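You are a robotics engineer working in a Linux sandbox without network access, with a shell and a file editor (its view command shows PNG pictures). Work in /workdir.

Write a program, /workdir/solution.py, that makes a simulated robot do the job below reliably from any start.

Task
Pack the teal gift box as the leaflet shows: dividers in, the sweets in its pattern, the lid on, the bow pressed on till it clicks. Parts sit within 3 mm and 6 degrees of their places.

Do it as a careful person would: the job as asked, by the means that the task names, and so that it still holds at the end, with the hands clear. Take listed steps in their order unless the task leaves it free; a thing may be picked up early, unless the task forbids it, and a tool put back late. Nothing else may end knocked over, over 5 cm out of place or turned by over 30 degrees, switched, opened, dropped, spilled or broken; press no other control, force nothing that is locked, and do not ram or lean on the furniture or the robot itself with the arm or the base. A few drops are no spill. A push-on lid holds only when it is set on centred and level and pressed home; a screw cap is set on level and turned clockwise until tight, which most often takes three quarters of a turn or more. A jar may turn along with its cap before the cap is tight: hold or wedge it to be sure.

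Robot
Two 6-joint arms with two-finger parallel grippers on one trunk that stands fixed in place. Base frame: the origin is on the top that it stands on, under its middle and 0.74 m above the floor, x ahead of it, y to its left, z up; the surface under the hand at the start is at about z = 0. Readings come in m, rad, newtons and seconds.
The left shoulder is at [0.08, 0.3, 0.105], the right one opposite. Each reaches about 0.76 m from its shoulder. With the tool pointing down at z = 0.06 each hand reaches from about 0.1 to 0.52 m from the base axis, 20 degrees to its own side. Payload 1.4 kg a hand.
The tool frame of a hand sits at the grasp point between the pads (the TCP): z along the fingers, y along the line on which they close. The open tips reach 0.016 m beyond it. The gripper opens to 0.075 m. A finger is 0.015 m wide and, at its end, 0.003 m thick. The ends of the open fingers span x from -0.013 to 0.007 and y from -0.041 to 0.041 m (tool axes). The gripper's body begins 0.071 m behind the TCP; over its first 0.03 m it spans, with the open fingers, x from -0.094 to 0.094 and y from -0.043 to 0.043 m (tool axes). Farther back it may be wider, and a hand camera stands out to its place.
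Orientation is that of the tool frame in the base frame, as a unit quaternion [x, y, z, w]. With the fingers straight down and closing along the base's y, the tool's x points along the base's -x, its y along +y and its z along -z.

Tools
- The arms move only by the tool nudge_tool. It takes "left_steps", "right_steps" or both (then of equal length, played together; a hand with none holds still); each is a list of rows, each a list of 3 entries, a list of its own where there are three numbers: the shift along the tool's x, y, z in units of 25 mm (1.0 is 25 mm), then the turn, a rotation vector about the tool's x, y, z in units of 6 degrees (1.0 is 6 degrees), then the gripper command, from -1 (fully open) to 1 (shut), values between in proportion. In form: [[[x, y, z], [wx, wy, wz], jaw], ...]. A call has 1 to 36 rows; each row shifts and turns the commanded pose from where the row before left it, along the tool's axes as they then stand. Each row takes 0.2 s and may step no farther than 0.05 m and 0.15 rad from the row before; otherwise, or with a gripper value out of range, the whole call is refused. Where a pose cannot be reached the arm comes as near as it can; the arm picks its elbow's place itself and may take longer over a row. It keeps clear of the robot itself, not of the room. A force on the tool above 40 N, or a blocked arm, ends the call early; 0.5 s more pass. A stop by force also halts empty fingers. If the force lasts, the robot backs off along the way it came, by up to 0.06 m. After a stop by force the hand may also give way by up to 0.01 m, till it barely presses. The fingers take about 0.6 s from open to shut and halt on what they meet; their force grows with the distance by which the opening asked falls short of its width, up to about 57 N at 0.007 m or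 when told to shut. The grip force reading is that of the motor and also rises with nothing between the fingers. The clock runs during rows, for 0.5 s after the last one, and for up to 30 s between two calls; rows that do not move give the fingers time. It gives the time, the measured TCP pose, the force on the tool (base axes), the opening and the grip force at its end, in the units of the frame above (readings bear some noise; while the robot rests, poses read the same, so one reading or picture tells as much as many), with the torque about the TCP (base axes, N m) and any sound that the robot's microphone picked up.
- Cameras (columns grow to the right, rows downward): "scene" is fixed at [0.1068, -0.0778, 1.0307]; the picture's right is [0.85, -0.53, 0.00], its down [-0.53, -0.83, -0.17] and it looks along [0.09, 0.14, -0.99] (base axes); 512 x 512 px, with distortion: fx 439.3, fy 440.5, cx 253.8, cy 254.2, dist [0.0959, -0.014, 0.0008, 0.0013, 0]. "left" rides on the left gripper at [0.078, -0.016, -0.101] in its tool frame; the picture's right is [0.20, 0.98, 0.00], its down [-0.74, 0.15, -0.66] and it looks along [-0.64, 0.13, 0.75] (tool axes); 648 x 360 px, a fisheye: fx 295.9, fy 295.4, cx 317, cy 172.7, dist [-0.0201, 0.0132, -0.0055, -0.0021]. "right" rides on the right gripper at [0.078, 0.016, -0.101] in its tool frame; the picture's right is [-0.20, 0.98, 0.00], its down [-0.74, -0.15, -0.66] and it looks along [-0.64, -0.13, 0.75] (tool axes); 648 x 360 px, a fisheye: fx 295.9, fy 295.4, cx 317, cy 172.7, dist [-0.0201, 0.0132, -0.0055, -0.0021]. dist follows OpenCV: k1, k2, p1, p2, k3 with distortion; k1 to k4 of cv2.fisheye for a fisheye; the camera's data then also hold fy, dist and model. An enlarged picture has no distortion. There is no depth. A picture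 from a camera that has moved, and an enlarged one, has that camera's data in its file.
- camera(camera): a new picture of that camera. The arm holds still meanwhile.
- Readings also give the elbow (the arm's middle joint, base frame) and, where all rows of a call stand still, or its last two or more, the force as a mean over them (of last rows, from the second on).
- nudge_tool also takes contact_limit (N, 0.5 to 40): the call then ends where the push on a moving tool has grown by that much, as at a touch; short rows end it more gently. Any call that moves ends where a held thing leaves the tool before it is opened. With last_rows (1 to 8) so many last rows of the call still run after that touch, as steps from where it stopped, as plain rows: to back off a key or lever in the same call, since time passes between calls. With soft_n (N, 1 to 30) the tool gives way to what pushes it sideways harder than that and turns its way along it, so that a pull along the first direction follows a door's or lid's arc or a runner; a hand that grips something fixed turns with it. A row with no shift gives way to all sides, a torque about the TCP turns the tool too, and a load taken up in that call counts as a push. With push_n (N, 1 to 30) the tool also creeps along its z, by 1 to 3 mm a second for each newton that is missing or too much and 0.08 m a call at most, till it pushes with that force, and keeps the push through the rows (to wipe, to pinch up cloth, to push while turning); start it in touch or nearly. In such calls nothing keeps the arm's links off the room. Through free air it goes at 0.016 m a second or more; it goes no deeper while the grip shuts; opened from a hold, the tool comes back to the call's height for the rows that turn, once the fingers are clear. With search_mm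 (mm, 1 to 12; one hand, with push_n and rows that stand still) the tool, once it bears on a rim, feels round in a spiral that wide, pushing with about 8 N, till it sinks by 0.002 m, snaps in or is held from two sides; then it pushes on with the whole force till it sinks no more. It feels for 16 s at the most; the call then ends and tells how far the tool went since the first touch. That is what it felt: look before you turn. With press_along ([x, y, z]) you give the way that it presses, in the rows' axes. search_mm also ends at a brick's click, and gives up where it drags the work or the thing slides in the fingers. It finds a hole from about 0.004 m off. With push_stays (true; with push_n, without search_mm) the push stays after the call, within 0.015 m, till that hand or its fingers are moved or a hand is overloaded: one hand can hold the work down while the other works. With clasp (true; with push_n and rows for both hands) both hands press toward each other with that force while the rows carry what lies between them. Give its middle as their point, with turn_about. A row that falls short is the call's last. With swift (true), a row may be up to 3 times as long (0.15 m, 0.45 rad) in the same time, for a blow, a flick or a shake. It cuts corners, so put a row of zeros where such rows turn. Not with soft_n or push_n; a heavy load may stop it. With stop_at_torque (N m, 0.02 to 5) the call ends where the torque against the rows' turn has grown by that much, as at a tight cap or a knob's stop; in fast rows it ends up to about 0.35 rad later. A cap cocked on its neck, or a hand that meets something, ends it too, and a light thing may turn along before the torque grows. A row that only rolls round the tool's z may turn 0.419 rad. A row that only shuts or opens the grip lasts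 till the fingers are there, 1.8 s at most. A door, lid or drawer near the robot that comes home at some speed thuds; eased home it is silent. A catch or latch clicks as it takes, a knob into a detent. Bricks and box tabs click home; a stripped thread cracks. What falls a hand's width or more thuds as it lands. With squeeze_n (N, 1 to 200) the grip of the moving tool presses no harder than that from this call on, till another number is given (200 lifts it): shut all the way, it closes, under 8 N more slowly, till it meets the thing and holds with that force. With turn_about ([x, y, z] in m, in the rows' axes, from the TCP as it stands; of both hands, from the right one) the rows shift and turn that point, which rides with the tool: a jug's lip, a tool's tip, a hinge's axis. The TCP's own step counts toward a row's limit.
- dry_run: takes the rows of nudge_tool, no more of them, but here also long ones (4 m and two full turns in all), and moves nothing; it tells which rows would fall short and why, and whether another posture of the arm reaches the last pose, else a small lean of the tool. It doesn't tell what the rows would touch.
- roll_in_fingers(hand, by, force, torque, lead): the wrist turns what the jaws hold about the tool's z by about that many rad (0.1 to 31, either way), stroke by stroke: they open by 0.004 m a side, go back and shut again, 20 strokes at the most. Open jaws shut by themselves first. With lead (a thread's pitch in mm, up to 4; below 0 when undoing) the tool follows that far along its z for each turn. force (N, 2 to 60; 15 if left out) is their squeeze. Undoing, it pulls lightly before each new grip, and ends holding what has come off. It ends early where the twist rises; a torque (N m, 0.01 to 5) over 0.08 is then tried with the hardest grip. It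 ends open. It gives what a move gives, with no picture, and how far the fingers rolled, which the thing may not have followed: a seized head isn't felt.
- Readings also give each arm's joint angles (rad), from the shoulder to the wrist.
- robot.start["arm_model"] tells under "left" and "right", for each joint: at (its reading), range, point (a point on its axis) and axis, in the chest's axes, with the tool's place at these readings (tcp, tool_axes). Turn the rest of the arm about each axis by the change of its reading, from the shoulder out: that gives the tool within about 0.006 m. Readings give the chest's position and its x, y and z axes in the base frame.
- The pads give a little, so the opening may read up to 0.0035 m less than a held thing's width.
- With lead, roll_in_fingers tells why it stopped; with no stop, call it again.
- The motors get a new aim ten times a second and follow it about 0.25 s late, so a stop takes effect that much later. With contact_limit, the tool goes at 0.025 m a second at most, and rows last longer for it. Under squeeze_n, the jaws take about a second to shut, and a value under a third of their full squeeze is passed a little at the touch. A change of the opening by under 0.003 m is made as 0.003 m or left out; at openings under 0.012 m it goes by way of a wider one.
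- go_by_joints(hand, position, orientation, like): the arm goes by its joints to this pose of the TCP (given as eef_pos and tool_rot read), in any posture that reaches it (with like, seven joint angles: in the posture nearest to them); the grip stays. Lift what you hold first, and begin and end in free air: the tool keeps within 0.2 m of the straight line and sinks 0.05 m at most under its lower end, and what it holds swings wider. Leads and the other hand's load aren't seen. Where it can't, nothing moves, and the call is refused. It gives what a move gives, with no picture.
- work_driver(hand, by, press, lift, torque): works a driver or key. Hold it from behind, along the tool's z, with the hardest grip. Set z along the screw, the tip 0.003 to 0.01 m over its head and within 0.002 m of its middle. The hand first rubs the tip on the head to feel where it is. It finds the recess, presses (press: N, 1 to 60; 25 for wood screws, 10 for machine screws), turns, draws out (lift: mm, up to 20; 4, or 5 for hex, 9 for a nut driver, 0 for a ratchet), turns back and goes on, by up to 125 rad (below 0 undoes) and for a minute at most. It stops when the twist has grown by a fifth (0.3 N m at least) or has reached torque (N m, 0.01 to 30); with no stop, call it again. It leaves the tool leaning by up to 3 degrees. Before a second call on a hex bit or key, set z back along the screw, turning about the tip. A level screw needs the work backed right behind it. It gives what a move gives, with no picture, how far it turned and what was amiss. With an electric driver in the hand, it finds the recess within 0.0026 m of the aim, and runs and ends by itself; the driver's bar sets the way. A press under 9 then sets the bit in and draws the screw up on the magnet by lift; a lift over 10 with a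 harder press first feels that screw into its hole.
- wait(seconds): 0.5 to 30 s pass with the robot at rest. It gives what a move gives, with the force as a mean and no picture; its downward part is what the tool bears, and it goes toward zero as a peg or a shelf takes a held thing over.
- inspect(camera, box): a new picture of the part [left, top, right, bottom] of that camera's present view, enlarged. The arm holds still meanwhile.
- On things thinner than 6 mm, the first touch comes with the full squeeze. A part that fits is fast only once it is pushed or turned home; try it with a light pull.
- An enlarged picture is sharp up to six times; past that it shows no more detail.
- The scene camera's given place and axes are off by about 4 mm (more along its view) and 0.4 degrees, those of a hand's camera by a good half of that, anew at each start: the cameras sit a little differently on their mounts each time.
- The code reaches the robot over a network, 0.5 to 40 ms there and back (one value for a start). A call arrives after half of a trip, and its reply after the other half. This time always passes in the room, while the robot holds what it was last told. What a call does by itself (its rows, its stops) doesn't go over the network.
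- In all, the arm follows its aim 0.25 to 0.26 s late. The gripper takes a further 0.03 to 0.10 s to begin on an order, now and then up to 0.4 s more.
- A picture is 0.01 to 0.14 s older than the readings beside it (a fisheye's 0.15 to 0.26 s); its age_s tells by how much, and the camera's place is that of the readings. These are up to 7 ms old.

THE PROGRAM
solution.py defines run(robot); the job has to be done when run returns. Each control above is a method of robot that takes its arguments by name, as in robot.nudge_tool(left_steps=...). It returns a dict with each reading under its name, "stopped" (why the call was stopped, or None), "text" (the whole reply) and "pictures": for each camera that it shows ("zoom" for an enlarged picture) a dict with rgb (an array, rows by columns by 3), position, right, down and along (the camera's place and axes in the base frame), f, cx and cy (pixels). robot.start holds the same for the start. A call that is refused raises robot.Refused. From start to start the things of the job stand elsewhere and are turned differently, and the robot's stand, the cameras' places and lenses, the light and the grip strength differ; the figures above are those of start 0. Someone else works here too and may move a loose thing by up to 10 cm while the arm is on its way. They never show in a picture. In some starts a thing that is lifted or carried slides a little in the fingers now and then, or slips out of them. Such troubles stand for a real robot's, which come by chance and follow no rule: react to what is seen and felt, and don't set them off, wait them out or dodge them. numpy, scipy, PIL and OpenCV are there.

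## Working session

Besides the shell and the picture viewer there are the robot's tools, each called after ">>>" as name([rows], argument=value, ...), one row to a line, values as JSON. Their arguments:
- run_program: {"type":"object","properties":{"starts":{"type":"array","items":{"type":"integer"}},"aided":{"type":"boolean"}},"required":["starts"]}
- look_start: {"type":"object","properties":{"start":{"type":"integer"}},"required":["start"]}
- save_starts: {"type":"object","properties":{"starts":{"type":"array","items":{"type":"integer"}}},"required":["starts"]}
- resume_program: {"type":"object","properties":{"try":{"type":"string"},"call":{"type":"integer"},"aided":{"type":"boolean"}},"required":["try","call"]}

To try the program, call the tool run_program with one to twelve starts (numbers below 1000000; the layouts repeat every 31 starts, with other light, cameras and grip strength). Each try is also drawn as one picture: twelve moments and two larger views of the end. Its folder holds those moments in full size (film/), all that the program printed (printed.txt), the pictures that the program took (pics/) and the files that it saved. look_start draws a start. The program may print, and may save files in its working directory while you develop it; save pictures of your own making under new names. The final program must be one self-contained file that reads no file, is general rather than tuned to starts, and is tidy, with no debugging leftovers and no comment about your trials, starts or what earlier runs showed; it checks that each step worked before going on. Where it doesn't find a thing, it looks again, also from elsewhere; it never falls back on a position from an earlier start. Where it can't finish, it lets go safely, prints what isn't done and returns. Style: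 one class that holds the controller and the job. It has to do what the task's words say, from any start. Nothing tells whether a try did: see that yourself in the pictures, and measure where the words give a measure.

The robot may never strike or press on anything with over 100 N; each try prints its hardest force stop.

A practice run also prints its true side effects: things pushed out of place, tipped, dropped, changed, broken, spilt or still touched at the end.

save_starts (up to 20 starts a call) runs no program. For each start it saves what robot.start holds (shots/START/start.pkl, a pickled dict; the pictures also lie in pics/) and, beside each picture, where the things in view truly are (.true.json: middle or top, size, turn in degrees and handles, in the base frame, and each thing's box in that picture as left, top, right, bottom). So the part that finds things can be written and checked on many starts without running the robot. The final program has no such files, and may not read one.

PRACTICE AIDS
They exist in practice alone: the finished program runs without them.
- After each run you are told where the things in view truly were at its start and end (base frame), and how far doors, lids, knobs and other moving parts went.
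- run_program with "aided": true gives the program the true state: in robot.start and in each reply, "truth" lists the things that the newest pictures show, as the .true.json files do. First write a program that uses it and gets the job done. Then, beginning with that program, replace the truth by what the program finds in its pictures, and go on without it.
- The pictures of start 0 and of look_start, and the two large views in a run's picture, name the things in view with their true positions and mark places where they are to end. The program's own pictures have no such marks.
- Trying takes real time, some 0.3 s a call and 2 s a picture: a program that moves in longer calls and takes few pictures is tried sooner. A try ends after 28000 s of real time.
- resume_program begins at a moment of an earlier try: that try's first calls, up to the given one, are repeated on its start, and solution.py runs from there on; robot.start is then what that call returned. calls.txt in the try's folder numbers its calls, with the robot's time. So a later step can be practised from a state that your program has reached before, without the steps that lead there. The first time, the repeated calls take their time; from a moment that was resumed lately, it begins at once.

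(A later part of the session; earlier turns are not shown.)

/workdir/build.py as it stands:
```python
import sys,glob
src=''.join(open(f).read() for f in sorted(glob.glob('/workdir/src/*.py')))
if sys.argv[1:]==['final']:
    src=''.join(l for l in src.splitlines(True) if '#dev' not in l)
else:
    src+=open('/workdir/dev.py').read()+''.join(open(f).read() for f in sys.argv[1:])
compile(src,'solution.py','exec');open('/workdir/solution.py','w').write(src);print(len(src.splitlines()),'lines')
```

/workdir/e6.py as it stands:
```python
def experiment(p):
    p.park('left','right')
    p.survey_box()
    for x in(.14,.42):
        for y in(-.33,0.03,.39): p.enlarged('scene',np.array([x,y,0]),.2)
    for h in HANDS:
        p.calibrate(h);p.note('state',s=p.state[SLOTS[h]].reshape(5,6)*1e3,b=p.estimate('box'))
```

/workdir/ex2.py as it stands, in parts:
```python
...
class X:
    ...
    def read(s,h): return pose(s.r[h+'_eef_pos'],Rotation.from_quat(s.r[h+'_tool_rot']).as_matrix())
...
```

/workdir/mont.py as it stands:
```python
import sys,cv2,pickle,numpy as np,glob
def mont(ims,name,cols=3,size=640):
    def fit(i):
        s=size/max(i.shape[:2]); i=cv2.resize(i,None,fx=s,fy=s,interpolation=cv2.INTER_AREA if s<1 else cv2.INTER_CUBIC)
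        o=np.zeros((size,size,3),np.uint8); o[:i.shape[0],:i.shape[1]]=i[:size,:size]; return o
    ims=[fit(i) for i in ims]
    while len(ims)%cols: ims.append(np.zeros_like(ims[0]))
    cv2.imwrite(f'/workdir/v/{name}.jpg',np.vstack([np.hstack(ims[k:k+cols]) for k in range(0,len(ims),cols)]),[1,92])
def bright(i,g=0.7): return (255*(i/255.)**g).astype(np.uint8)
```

>>> run_program(starts=[31,35,41,46,53,55,61,38])

```text
start 31: the program ran to its end; ended at 88 s after 34 calls; force stops 0; side effects: none; picture: runs/010_start31/film.png
truly, at the start (base frame, m): teal gift box middle [0.16, 0.069, 0.013], turned 81.0 degrees; long divider middle [0.168, 0.349, 0.017], turned -69.0 degrees; long divider middle [0.201, 0.362, 0.017], turned -69.0 degrees; short divider middle [0.234, 0.375, 0.017], turned -69.0 degrees; short divider middle [0.266, 0.387, 0.017], turned -69.0 degrees; short divider middle [0.299, 0.4, 0.017], turned -69.0 degrees; chocolate sweet middle [0.179, -0.108, 0.019], turned -86.0 degrees; chocolate sweet middle [0.183, -0.168, 0.019], turned -49.0 degrees; chocolate sweet middle [0.187, -0.228, 0.019], turned -12.0 degrees; chocolate sweet middle [0.192, -0.288, 0.019], turned 25.0 degrees; coconut sweet middle [0.239, -0.104, 0.019], turned -49.0 degrees; coconut sweet middle [0.243, -0.164, 0.019], turned -12.0 degrees; coconut sweet middle [0.247, -0.223, 0.019], turned 25.0 degrees; coconut sweet middle [0.252, -0.283, 0.019], turned 62.0 degrees; pink sweet middle [0.299, -0.099, 0.019], turned -12.0 degrees; pink sweet middle [0.303, -0.159, 0.019], turned 25.0 degrees
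truly, at the end (base frame, m): teal gift box middle [0.16, 0.069, 0.013], turned 81.0 degrees; long divider middle [0.168, 0.349, 0.017], turned -69.0 degrees; long divider middle [0.201, 0.362, 0.017], turned -69.0 degrees; short divider middle [0.234, 0.375, 0.017], turned -69.0 degrees; short divider middle [0.266, 0.387, 0.017], turned -69.0 degrees; short divider middle [0.299, 0.4, 0.017], turned -69.0 degrees; chocolate sweet middle [0.179, -0.108, 0.019], turned -86.0 degrees; chocolate sweet middle [0.183, -0.168, 0.019], turned -49.0 degrees; chocolate sweet middle [0.187, -0.228, 0.019], turned -12.0 degrees; chocolate sweet middle [0.192, -0.288, 0.019], turned 25.0 degrees; coconut sweet middle [0.239, -0.104, 0.019], turned -49.0 degrees; coconut sweet middle [0.243, -0.164, 0.019], turned -12.0 degrees; coconut sweet middle [0.247, -0.223, 0.019], turned 25.0 degrees; coconut sweet middle [0.252, -0.283, 0.019], turned 62.0 degrees; pink sweet middle [0.299, -0.099, 0.019], turned -12.0 degrees; pink sweet middle [0.303, -0.159, 0.019], turned 25.0 degrees
real 73 s cpu 3

start 35: the program ran to its end; ended at 78 s after 33 calls; force stops 0; side effects: none; picture: runs/010_start35/film.png
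truly, at the start (base frame, m): teal gift box middle [0.249, 0.219, 0.013], turned 133.0 degrees; long divider middle [0.143, 0.488, 0.017], turned -98.0 degrees; long divider middle [0.177, 0.484, 0.017], turned -98.0 degrees; short divider middle [0.212, 0.479, 0.017], turned -98.0 degrees; short divider middle [0.247, 0.474, 0.017], turned -98.0 degrees; short divider middle [0.281, 0.469, 0.017], turned -98.0 degrees; chocolate sweet middle [0.193, 0.005, 0.019], turned -88.0 degrees; chocolate sweet middle [0.196, -0.055, 0.019], turned -51.0 degrees; chocolate sweet middle [0.198, -0.115, 0.019], turned -14.0 degrees; chocolate sweet middle [0.201, -0.175, 0.019], turned 23.0 degrees; coconut sweet middle [0.253, 0.007, 0.019], turned -51.0 degrees; coconut sweet middle [0.256, -0.053, 0.019], turned -14.0 degrees; coconut sweet middle [0.258, -0.113, 0.019], turned 23.0 degrees; coconut sweet middle [0.261, -0.173, 0.019], turned 60.0 degrees; pink sweet middle [0.313, 0.009, 0.019], turned -14.0 degrees; pink sweet middle [0.316, -0.051, 0.019], turned 23.0 degrees
truly, at the end (base frame, m): teal gift box middle [0.249, 0.219, 0.013], turned 133.0 degrees; long divider middle [0.143, 0.488, 0.017], turned -98.0 degrees; long divider middle [0.177, 0.484, 0.017], turned -98.0 degrees; short divider middle [0.212, 0.479, 0.017], turned -98.0 degrees; short divider middle [0.247, 0.474, 0.017], turned -98.0 degrees; short divider middle [0.281, 0.469, 0.017], turned -98.0 degrees; chocolate sweet middle [0.193, 0.005, 0.019], turned -88.0 degrees; chocolate sweet middle [0.196, -0.055, 0.019], turned -51.0 degrees; chocolate sweet middle [0.198, -0.115, 0.019], turned -14.0 degrees; chocolate sweet middle [0.201, -0.175, 0.019], turned 23.0 degrees; coconut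 sweet middle [0.253, 0.007, 0.019], turned -51.0 degrees; coconut sweet middle [0.256, -0.053, 0.019], turned -14.0 degrees; coconut sweet middle [0.258, -0.113, 0.019], turned 23.0 degrees; coconut sweet middle [0.261, -0.173, 0.019], turned 60.0 degrees; pink sweet middle [0.313, 0.009, 0.019], turned -14.0 degrees; pink sweet middle [0.316, -0.051, 0.019], turned 23.0 degrees
real 67 s cpu 3

start 41: the program ran to its end; ended at 73 s after 33 calls; force stops 0; side effects: none; picture: runs/010_start41/film.png
truly, at the start (base frame, m): teal gift box middle [0.208, 0.238, 0.013], turned -93.0 degrees; long divider middle [0.204, 0.467, 0.017], turned -64.0 degrees; long divider middle [0.236, 0.482, 0.017], turned -64.0 degrees; short divider middle [0.267, 0.498, 0.017], turned -64.0 degrees; short divider middle [0.299, 0.513, 0.017], turned -64.0 degrees; short divider middle [0.33, 0.528, 0.017], turned -64.0 degrees; chocolate sweet middle [0.185, 0.005, 0.019], turned -100.0 degrees; chocolate sweet middle [0.174, -0.054, 0.019], turned -63.0 degrees; chocolate sweet middle [0.163, -0.113, 0.019], turned -26.0 degrees; chocolate sweet middle [0.152, -0.172, 0.019], turned 11.0 degrees; coconut sweet middle [0.244, -0.005, 0.019], turned -63.0 degrees; coconut sweet middle [0.233, -0.064, 0.019], turned -26.0 degrees; coconut sweet middle [0.222, -0.123, 0.019], turned 11.0 degrees; coconut sweet middle [0.211, -0.182, 0.019], turned 48.0 degrees; pink sweet middle [0.303, -0.016, 0.019], turned -26.0 degrees; pink sweet middle [0.292, -0.075, 0.019], turned 11.0 degrees
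truly, at the end (base frame, m): teal gift box middle [0.208, 0.238, 0.013], turned -93.0 degrees; long divider middle [0.204, 0.467, 0.017], turned -64.0 degrees; long divider middle [0.236, 0.482, 0.017], turned -64.0 degrees; short divider middle [0.267, 0.498, 0.017], turned -64.0 degrees; short divider middle [0.299, 0.513, 0.017], turned -64.0 degrees; short divider middle [0.33, 0.528, 0.017], turned -64.0 degrees; chocolate sweet middle [0.185, 0.005, 0.019], turned -100.0 degrees; chocolate sweet middle [0.174, -0.054, 0.019], turned -63.0 degrees; chocolate sweet middle [0.163, -0.113, 0.019], turned -26.0 degrees; chocolate sweet middle [0.152, -0.172, 0.019], turned 11.0 degrees; coconut sweet middle [0.244, -0.005, 0.019], turned -63.0 degrees; coconut sweet middle [0.233, -0.064, 0.019], turned -26.0 degrees; coconut sweet middle [0.222, -0.123, 0.019], turned 11.0 degrees; coconut sweet middle [0.211, -0.182, 0.019], turned 48.0 degrees; pink sweet middle [0.303, -0.016, 0.019], turned -26.0 degrees; pink sweet middle [0.292, -0.075, 0.019], turned 11.0 degrees
real 61 s cpu 3

start 46: the program ran to its end; ended at 86 s after 35 calls; force stops 0; side effects: none; picture: runs/010_start46/film.png
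truly, at the start (base frame, m): teal gift box middle [0.252, 0.186, 0.013], turned 88.0 degrees; long divider middle [0.143, 0.427, 0.017], turned -77.0 degrees; long divider middle [0.177, 0.434, 0.017], turned -77.0 degrees; short divider middle [0.211, 0.442, 0.017], turned -77.0 degrees; short divider middle [0.246, 0.45, 0.017], turned -77.0 degrees; short divider middle [0.28, 0.457, 0.017], turned -77.0 degrees; chocolate sweet middle [0.168, 0.02, 0.019], turned -89.0 degrees; chocolate sweet middle [0.168, -0.04, 0.019], turned -52.0 degrees; chocolate sweet middle [0.169, -0.1, 0.019], turned -15.0 degrees; chocolate sweet middle [0.17, -0.16, 0.019], turned 22.0 degrees; coconut sweet middle [0.228, 0.02, 0.019], turned -52.0 degrees; coconut sweet middle [0.228, -0.04, 0.019], turned -15.0 degrees; coconut sweet middle [0.229, -0.1, 0.019], turned 22.0 degrees; coconut sweet middle [0.23, -0.16, 0.019], turned 59.0 degrees; pink sweet middle [0.288, 0.021, 0.019], turned -15.0 degrees; pink sweet middle [0.288, -0.039, 0.019], turned 22.0 degrees
truly, at the end (base frame, m): teal gift box middle [0.252, 0.186, 0.013], turned 88.0 degrees; long divider middle [0.143, 0.427, 0.017], turned -77.0 degrees; long divider middle [0.177, 0.434, 0.017], turned -77.0 degrees; short divider middle [0.211, 0.442, 0.017], turned -77.0 degrees; short divider middle [0.246, 0.45, 0.017], turned -77.0 degrees; short divider middle [0.28, 0.457, 0.017], turned -77.0 degrees; chocolate sweet middle [0.168, 0.02, 0.019], turned -89.0 degrees; chocolate sweet middle [0.168, -0.04, 0.019], turned -52.0 degrees; chocolate sweet middle [0.169, -0.1, 0.019], turned -15.0 degrees; chocolate sweet middle [0.17, -0.16, 0.019], turned 22.0 degrees; coconut sweet middle [0.228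, 0.02, 0.019], turned -52.0 degrees; coconut sweet middle [0.228, -0.04, 0.019], turned -15.0 degrees; coconut sweet middle [0.229, -0.1, 0.019], turned 22.0 degrees; coconut sweet middle [0.23, -0.16, 0.019], turned 59.0 degrees; pink sweet middle [0.288, 0.021, 0.019], turned -15.0 degrees; pink sweet middle [0.288, -0.039, 0.019], turned 22.0 degrees
real 68 s cpu 3

start 53: the program ran to its end; ended at 54 s after 32 calls; force stops 0; side effects: none; picture: runs/010_start53/film.png
truly, at the start (base frame, m): teal gift box middle [0.214, -0.061, 0.013], turned 38.0 degrees; long divider middle [0.22, 0.178, 0.017], turned -73.0 degrees; long divider middle [0.254, 0.188, 0.017], turned -73.0 degrees; short divider middle [0.287, 0.198, 0.017], turned -73.0 degrees; short divider middle [0.321, 0.208, 0.017], turned -73.0 degrees; short divider middle [0.354, 0.218, 0.017], turned -73.0 degrees; chocolate sweet middle [0.24, -0.301, 0.019], turned -109.0 degrees; chocolate sweet middle [0.22, -0.358, 0.019], turned -72.0 degrees; chocolate sweet middle [0.201, -0.415, 0.019], turned -35.0 degrees; chocolate sweet middle [0.182, -0.471, 0.019], turned 2.0 degrees; coconut sweet middle [0.296, -0.32, 0.019], turned -72.0 degrees; coconut sweet middle [0.277, -0.377, 0.019], turned -35.0 degrees; coconut sweet middle [0.258, -0.434, 0.019], turned 2.0 degrees; coconut sweet middle [0.238, -0.491, 0.019], turned 39.0 degrees; pink sweet middle [0.353, -0.34, 0.019], turned -35.0 degrees; pink sweet middle [0.334, -0.396, 0.019], turned 2.0 degrees
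truly, at the end (base frame, m): teal gift box middle [0.214, -0.061, 0.013], turned 38.0 degrees; long divider middle [0.22, 0.178, 0.017], turned -73.0 degrees; long divider middle [0.254, 0.188, 0.017], turned -73.0 degrees; short divider middle [0.287, 0.198, 0.017], turned -73.0 degrees; short divider middle [0.321, 0.208, 0.017], turned -73.0 degrees; short divider middle [0.354, 0.218, 0.017], turned -73.0 degrees; chocolate sweet middle [0.24, -0.301, 0.019], turned -109.0 degrees; chocolate sweet middle [0.22, -0.358, 0.019], turned -72.0 degrees; chocolate sweet middle [0.201, -0.415, 0.019], turned -35.0 degrees; chocolate sweet middle [0.182, -0.471, 0.019], turned 2.0 degrees; coconut sweet middle [0.296, -0.32, 0.019], turned -72.0 degrees; coconut sweet middle [0.277, -0.377, 0.019], turned -35.0 degrees; coconut sweet middle [0.258, -0.434, 0.019], turned 2.0 degrees; coconut sweet middle [0.238, -0.491, 0.019], turned 39.0 degrees; pink sweet middle [0.353, -0.34, 0.019], turned -35.0 degrees; pink sweet middle [0.334, -0.396, 0.019], turned 2.0 degrees
real 54 s cpu 2

start 55: the program ran to its end; ended at 80 s after 34 calls; force stops 0; side effects: none; picture: runs/010_start55/film.png
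truly, at the start (base frame, m): teal gift box middle [0.223, 0.212, 0.013], turned 99.0 degrees; long divider middle [0.123, 0.469, 0.017], turned -86.0 degrees; long divider middle [0.158, 0.472, 0.017], turned -86.0 degrees; short divider middle [0.193, 0.475, 0.017], turned -86.0 degrees; short divider middle [0.228, 0.477, 0.017], turned -86.0 degrees; short divider middle [0.262, 0.48, 0.017], turned -86.0 degrees; chocolate sweet middle [0.32, -0.001, 0.019], turned -85.0 degrees; chocolate sweet middle [0.326, -0.061, 0.019], turned -48.0 degrees; chocolate sweet middle [0.332, -0.121, 0.019], turned -11.0 degrees; chocolate sweet middle [0.337, -0.18, 0.019], turned 26.0 degrees; coconut sweet middle [0.38, 0.005, 0.019], turned -48.0 degrees; coconut sweet middle [0.386, -0.055, 0.019], turned -11.0 degrees; coconut sweet middle [0.391, -0.115, 0.019], turned 26.0 degrees; coconut sweet middle [0.397, -0.175, 0.019], turned 63.0 degrees; pink sweet middle [0.44, 0.01, 0.019], turned -11.0 degrees; pink sweet middle [0.445, -0.049, 0.019], turned 26.0 degrees
truly, at the end (base frame, m): teal gift box middle [0.22, 0.274, 0.013], turned 99.0 degrees; long divider middle [0.123, 0.469, 0.017], turned -86.0 degrees; long divider middle [0.158, 0.472, 0.017], turned -86.0 degrees; short divider middle [0.193, 0.475, 0.017], turned -86.0 degrees; short divider middle [0.228, 0.477, 0.017], turned -86.0 degrees; short divider middle [0.262, 0.48, 0.017], turned -86.0 degrees; chocolate sweet middle [0.32, -0.001, 0.019], turned -85.0 degrees; chocolate sweet middle [0.326, -0.061, 0.019], turned -48.0 degrees; chocolate sweet middle [0.332, -0.121, 0.019], turned -11.0 degrees; chocolate sweet middle [0.337, -0.18, 0.019], turned 26.0 degrees; coconut sweet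 middle [0.38, 0.005, 0.019], turned -48.0 degrees; coconut sweet middle [0.386, -0.055, 0.019], turned -11.0 degrees; coconut sweet middle [0.391, -0.115, 0.019], turned 26.0 degrees; coconut sweet middle [0.397, -0.175, 0.019], turned 63.0 degrees; pink sweet middle [0.44, 0.01, 0.019], turned -11.0 degrees; pink sweet middle [0.445, -0.049, 0.019], turned 26.0 degrees
real 67 s cpu 3

start 61: the program ran to its end; ended at 73 s after 33 calls; force stops 0; side effects: none; picture: runs/010_start61/film.png
truly, at the start (base frame, m): teal gift box middle [0.245, 0.221, 0.013], turned -165.0 degrees; long divider middle [0.177, 0.503, 0.017], turned -101.0 degrees; long divider middle [0.211, 0.496, 0.017], turned -101.0 degrees; short divider middle [0.245, 0.489, 0.017], turned -101.0 degrees; short divider middle [0.28, 0.483, 0.017], turned -101.0 degrees; short divider middle [0.314, 0.476, 0.017], turned -101.0 degrees; chocolate sweet middle [0.221, 0.0, 0.019], turned -110.0 degrees; chocolate sweet middle [0.2, -0.056, 0.019], turned -73.0 degrees; chocolate sweet middle [0.179, -0.112, 0.019], turned -36.0 degrees; chocolate sweet middle [0.158, -0.168, 0.019], turned 1.0 degrees; coconut sweet middle [0.277, -0.02, 0.019], turned -73.0 degrees; coconut sweet middle [0.256, -0.077, 0.019], turned -36.0 degrees; coconut sweet middle [0.236, -0.133, 0.019], turned 1.0 degrees; coconut sweet middle [0.215, -0.189, 0.019], turned 38.0 degrees; pink sweet middle [0.333, -0.041, 0.019], turned -36.0 degrees; pink sweet middle [0.313, -0.097, 0.019], turned 1.0 degrees
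truly, at the end (base frame, m): teal gift box middle [0.245, 0.221, 0.013], turned -165.0 degrees; long divider middle [0.177, 0.503, 0.017], turned -101.0 degrees; long divider middle [0.211, 0.496, 0.017], turned -101.0 degrees; short divider middle [0.245, 0.489, 0.017], turned -101.0 degrees; short divider middle [0.28, 0.483, 0.017], turned -101.0 degrees; short divider middle [0.314, 0.476, 0.017], turned -101.0 degrees; chocolate sweet middle [0.221, 0.0, 0.019], turned -110.0 degrees; chocolate sweet middle [0.2, -0.056, 0.019], turned -73.0 degrees; chocolate sweet middle [0.179, -0.112, 0.019], turned -36.0 degrees; chocolate sweet middle [0.158, -0.168, 0.019], turned 1.0 degrees; coconut sweet middle [0.277, -0.02, 0.019], turned -73.0 degrees; coconut sweet middle [0.256, -0.077, 0.019], turned -36.0 degrees; coconut sweet middle [0.236, -0.133, 0.019], turned 1.0 degrees; coconut sweet middle [0.215, -0.189, 0.019], turned 38.0 degrees; pink sweet middle [0.333, -0.041, 0.019], turned -36.0 degrees; pink sweet middle [0.313, -0.097, 0.019], turned 1.0 degrees
real 63 s cpu 3

start 38: the program ran to its end; ended at 90 s after 35 calls; force stops 0; side effects: none; picture: runs/010_start38/film.png
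truly, at the start (base frame, m): teal gift box middle [0.228, 0.124, 0.013], turned 77.0 degrees; long divider middle [0.184, 0.367, 0.017], turned -87.0 degrees; long divider middle [0.219, 0.369, 0.017], turned -87.0 degrees; short divider middle [0.253, 0.371, 0.017], turned -87.0 degrees; short divider middle [0.288, 0.373, 0.017], turned -87.0 degrees; short divider middle [0.323, 0.375, 0.017], turned -87.0 degrees; chocolate sweet middle [0.239, -0.107, 0.019], turned -91.0 degrees; chocolate sweet middle [0.238, -0.167, 0.019], turned -54.0 degrees; chocolate sweet middle [0.237, -0.227, 0.019], turned -17.0 degrees; chocolate sweet middle [0.236, -0.287, 0.019], turned 20.0 degrees; coconut sweet middle [0.299, -0.108, 0.019], turned -54.0 degrees; coconut sweet middle [0.298, -0.168, 0.019], turned -17.0 degrees; coconut sweet middle [0.297, -0.228, 0.019], turned 20.0 degrees; coconut sweet middle [0.296, -0.288, 0.019], turned 57.0 degrees; pink sweet middle [0.359, -0.109, 0.019], turned -17.0 degrees; pink sweet middle [0.358, -0.169, 0.019], turned 20.0 degrees
truly, at the end (base frame, m): teal gift box middle [0.228, 0.124, 0.013], turned 77.0 degrees; long divider middle [0.184, 0.367, 0.017], turned -87.0 degrees; long divider middle [0.219, 0.369, 0.017], turned -87.0 degrees; short divider middle [0.253, 0.371, 0.017], turned -87.0 degrees; short divider middle [0.288, 0.373, 0.017], turned -87.0 degrees; short divider middle [0.323, 0.375, 0.017], turned -87.0 degrees; chocolate sweet middle [0.239, -0.107, 0.019], turned -91.0 degrees; chocolate sweet middle [0.238, -0.167, 0.019], turned -54.0 degrees; chocolate sweet middle [0.237, -0.227, 0.019], turned -17.0 degrees; chocolate sweet middle [0.236, -0.287, 0.019], turned 20.0 degrees; coconut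 sweet middle [0.299, -0.108, 0.019], turned -54.0 degrees; coconut sweet middle [0.298, -0.168, 0.019], turned -17.0 degrees; coconut sweet middle [0.297, -0.228, 0.019], turned 20.0 degrees; coconut sweet middle [0.296, -0.288, 0.019], turned 57.0 degrees; pink sweet middle [0.359, -0.109, 0.019], turned -17.0 degrees; pink sweet middle [0.358, -0.169, 0.019], turned 20.0 degrees
real 73 s cpu 3
```

```bash
cd /workdir
cut -c1-170 runs/010_start31/log.txt; grep -c . runs/010*/log.txt; grep -h -v dark runs/010_start55/log.txt | cut -c1-150 | head -12;  for r in 35 41 46 53 61 38; do grep -o 'share [0-9.]*\|surprise\|stopped.*' runs/010_start$r/log.txt | tr '\n' ' ' | sed 's/share //g'; grep -o ' b=.*' runs/010_start$r/log.txt | tail -1; done
python - <<'E'
exec(open('/workdir/off.py').read())
ims=[bright(cv2.imread(sorted(glob.glob(f'/workdir/runs/010_start{r}/pics/*scene.png'))[1])) for r in(31,35,41,46,53,55,61,38)]
mont(ims,'a',4,490)
E
```

```text
cut: runs/010_start31/log.txt: No such file or directory
grep: runs/010*/log.txt: No such file or directory
grep: runs/010_start55/log.txt: No such file or directory
grep: runs/010_start35/log.txt: No such file or directory
grep: runs/010_start35/log.txt: No such file or directory
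grep: runs/010_start41/log.txt: No such file or directory
grep: runs/010_start41/log.txt: No such file or directory
grep: runs/010_start46/log.txt: No such file or directory
grep: runs/010_start46/log.txt: No such file or directory
grep: runs/010_start53/log.txt: No such file or directory
grep: runs/010_start53/log.txt: No such file or directory
grep: runs/010_start61/log.txt: No such file or directory
grep: runs/010_start61/log.txt: No such file or directory
grep: runs/010_start38/log.txt: No such file or directory
grep: runs/010_start38/log.txt: No such file or directory
```

View /workdir/v/a.jpg

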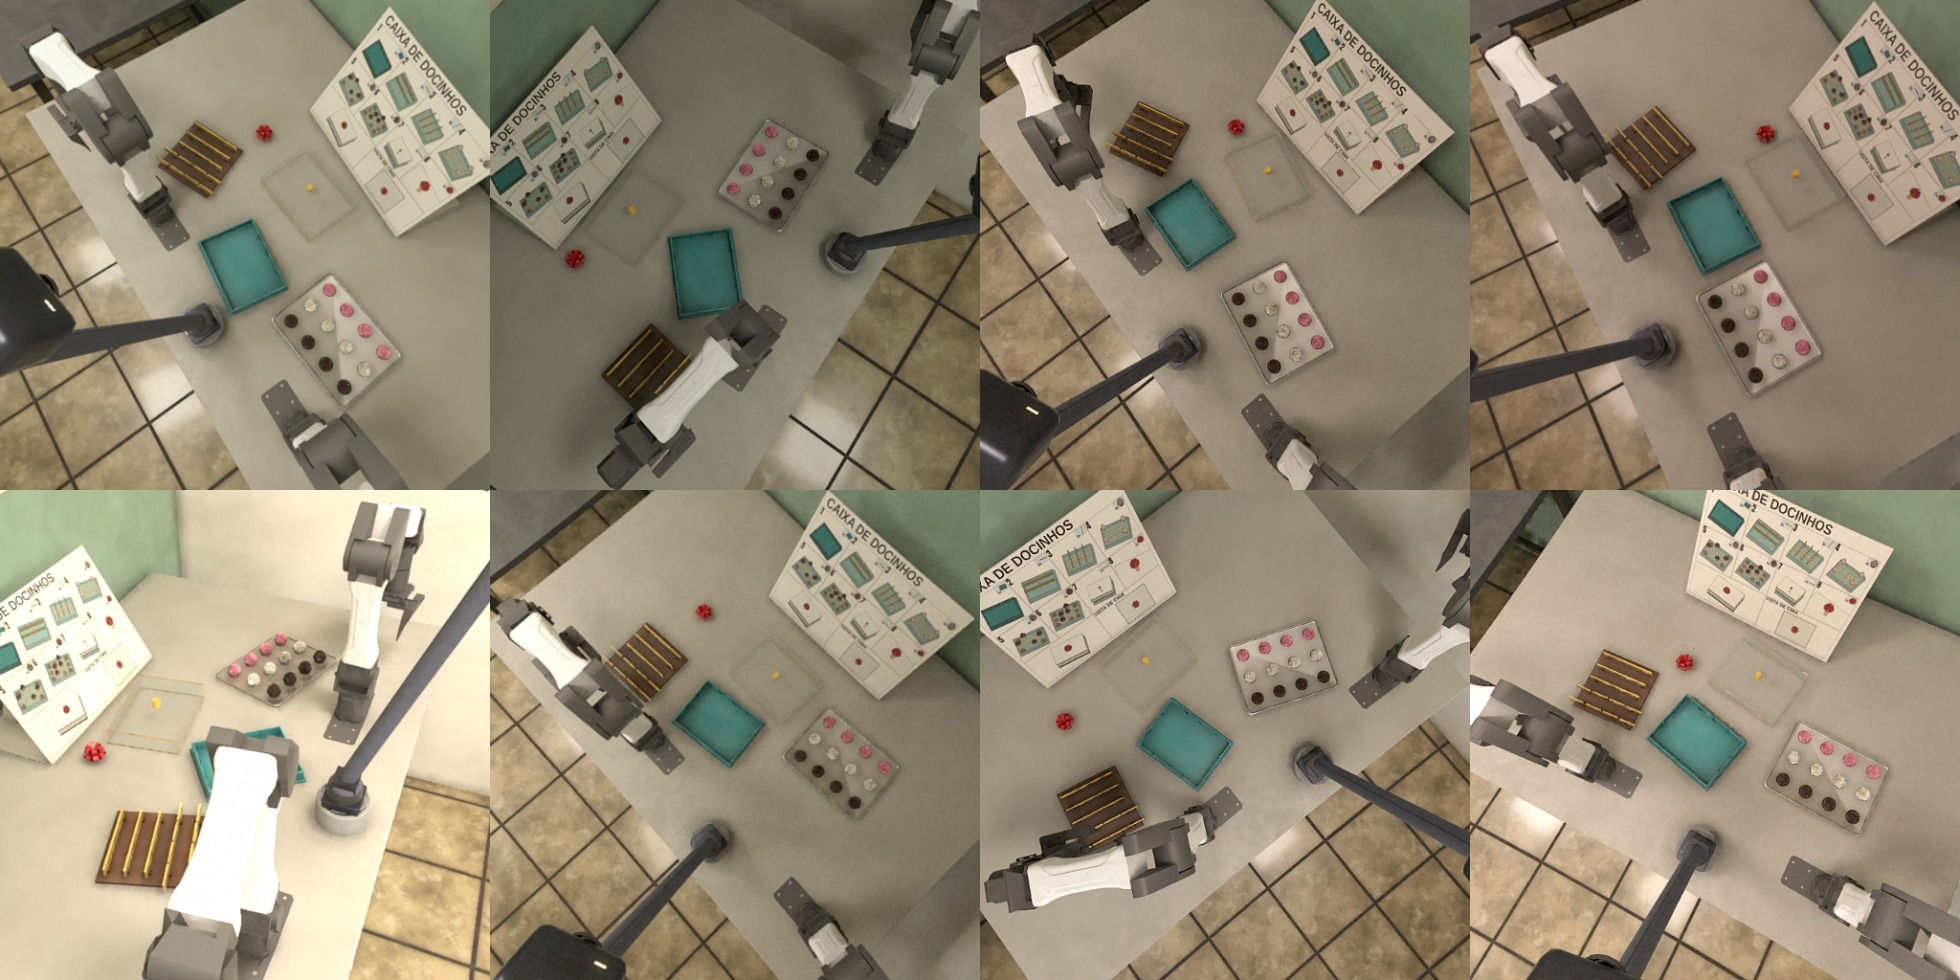

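```bash
cd /workdir; ls; ls runs; ls runs/010_start31 runs/010_start31/pics | head -80; wc -l src/*.py dev.py off.py build.py e6.py
```

```text
Ts.pkl
boxfits.pkl
build.py
bx0.py
dev.py
e1.py
e2.py
e3.py
e4.py
e5.py
e6.py
ex2.py
exlib.py
kin.py
lay.py
m1.py
mont.py
off.py
pics
runs
shots
solution.py
src
start0
t1.py
t10.py
t11.py
t2.py
t3.py
t4.py
t5.py
t6.py
t7.py
t8.py
t9.py
v
003_start2
004_start2
005_start2
006_start2
006_start33
007_start2
008_start2
009_start2
010_start31
010_start35
010_start38
010_start41
010_start46
010_start53
010_start55
010_start61
runs/010_start31:
calls.txt
film
film.png
pics
printed.txt
solution.py

runs/010_start31/pics:
000_left.json
000_left.png
000_right.json
000_right.png
000_scene.json
000_scene.png
003_scene.json
003_scene.png
004_zoom.json
004_zoom.png
005_zoom.json
005_zoom.png
006_zoom.json
006_zoom.png
007_zoom.json
007_zoom.png
008_zoom.json
008_zoom.png
009_zoom.json
009_zoom.png
010_zoom.json
010_zoom.png
014_left.json
014_left.png
015_zoom.json
015_zoom.png
018_left.json
018_left.png
019_zoom.json
019_zoom.png
023_left.json
023_left.png
024_zoom.json
024_zoom.png
031_right.json
031_right.png
032_zoom.json
032_zoom.png
035_right.json
035_right.png
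036_zoom.json
036_zoom.png
040_right.json
040_right.png
041_zoom.json
041_zoom.png
  211 src/a_geom.py
  161 src/b_fit.py
   60 src/c_kin.py
   47 src/d_parts.py
   40 src/e_find.py
  322 src/f_robot.py
   37 src/g_job.py
   38 dev.py
   32 off.py
    7 build.py
    7 e6.py
  962 total
```

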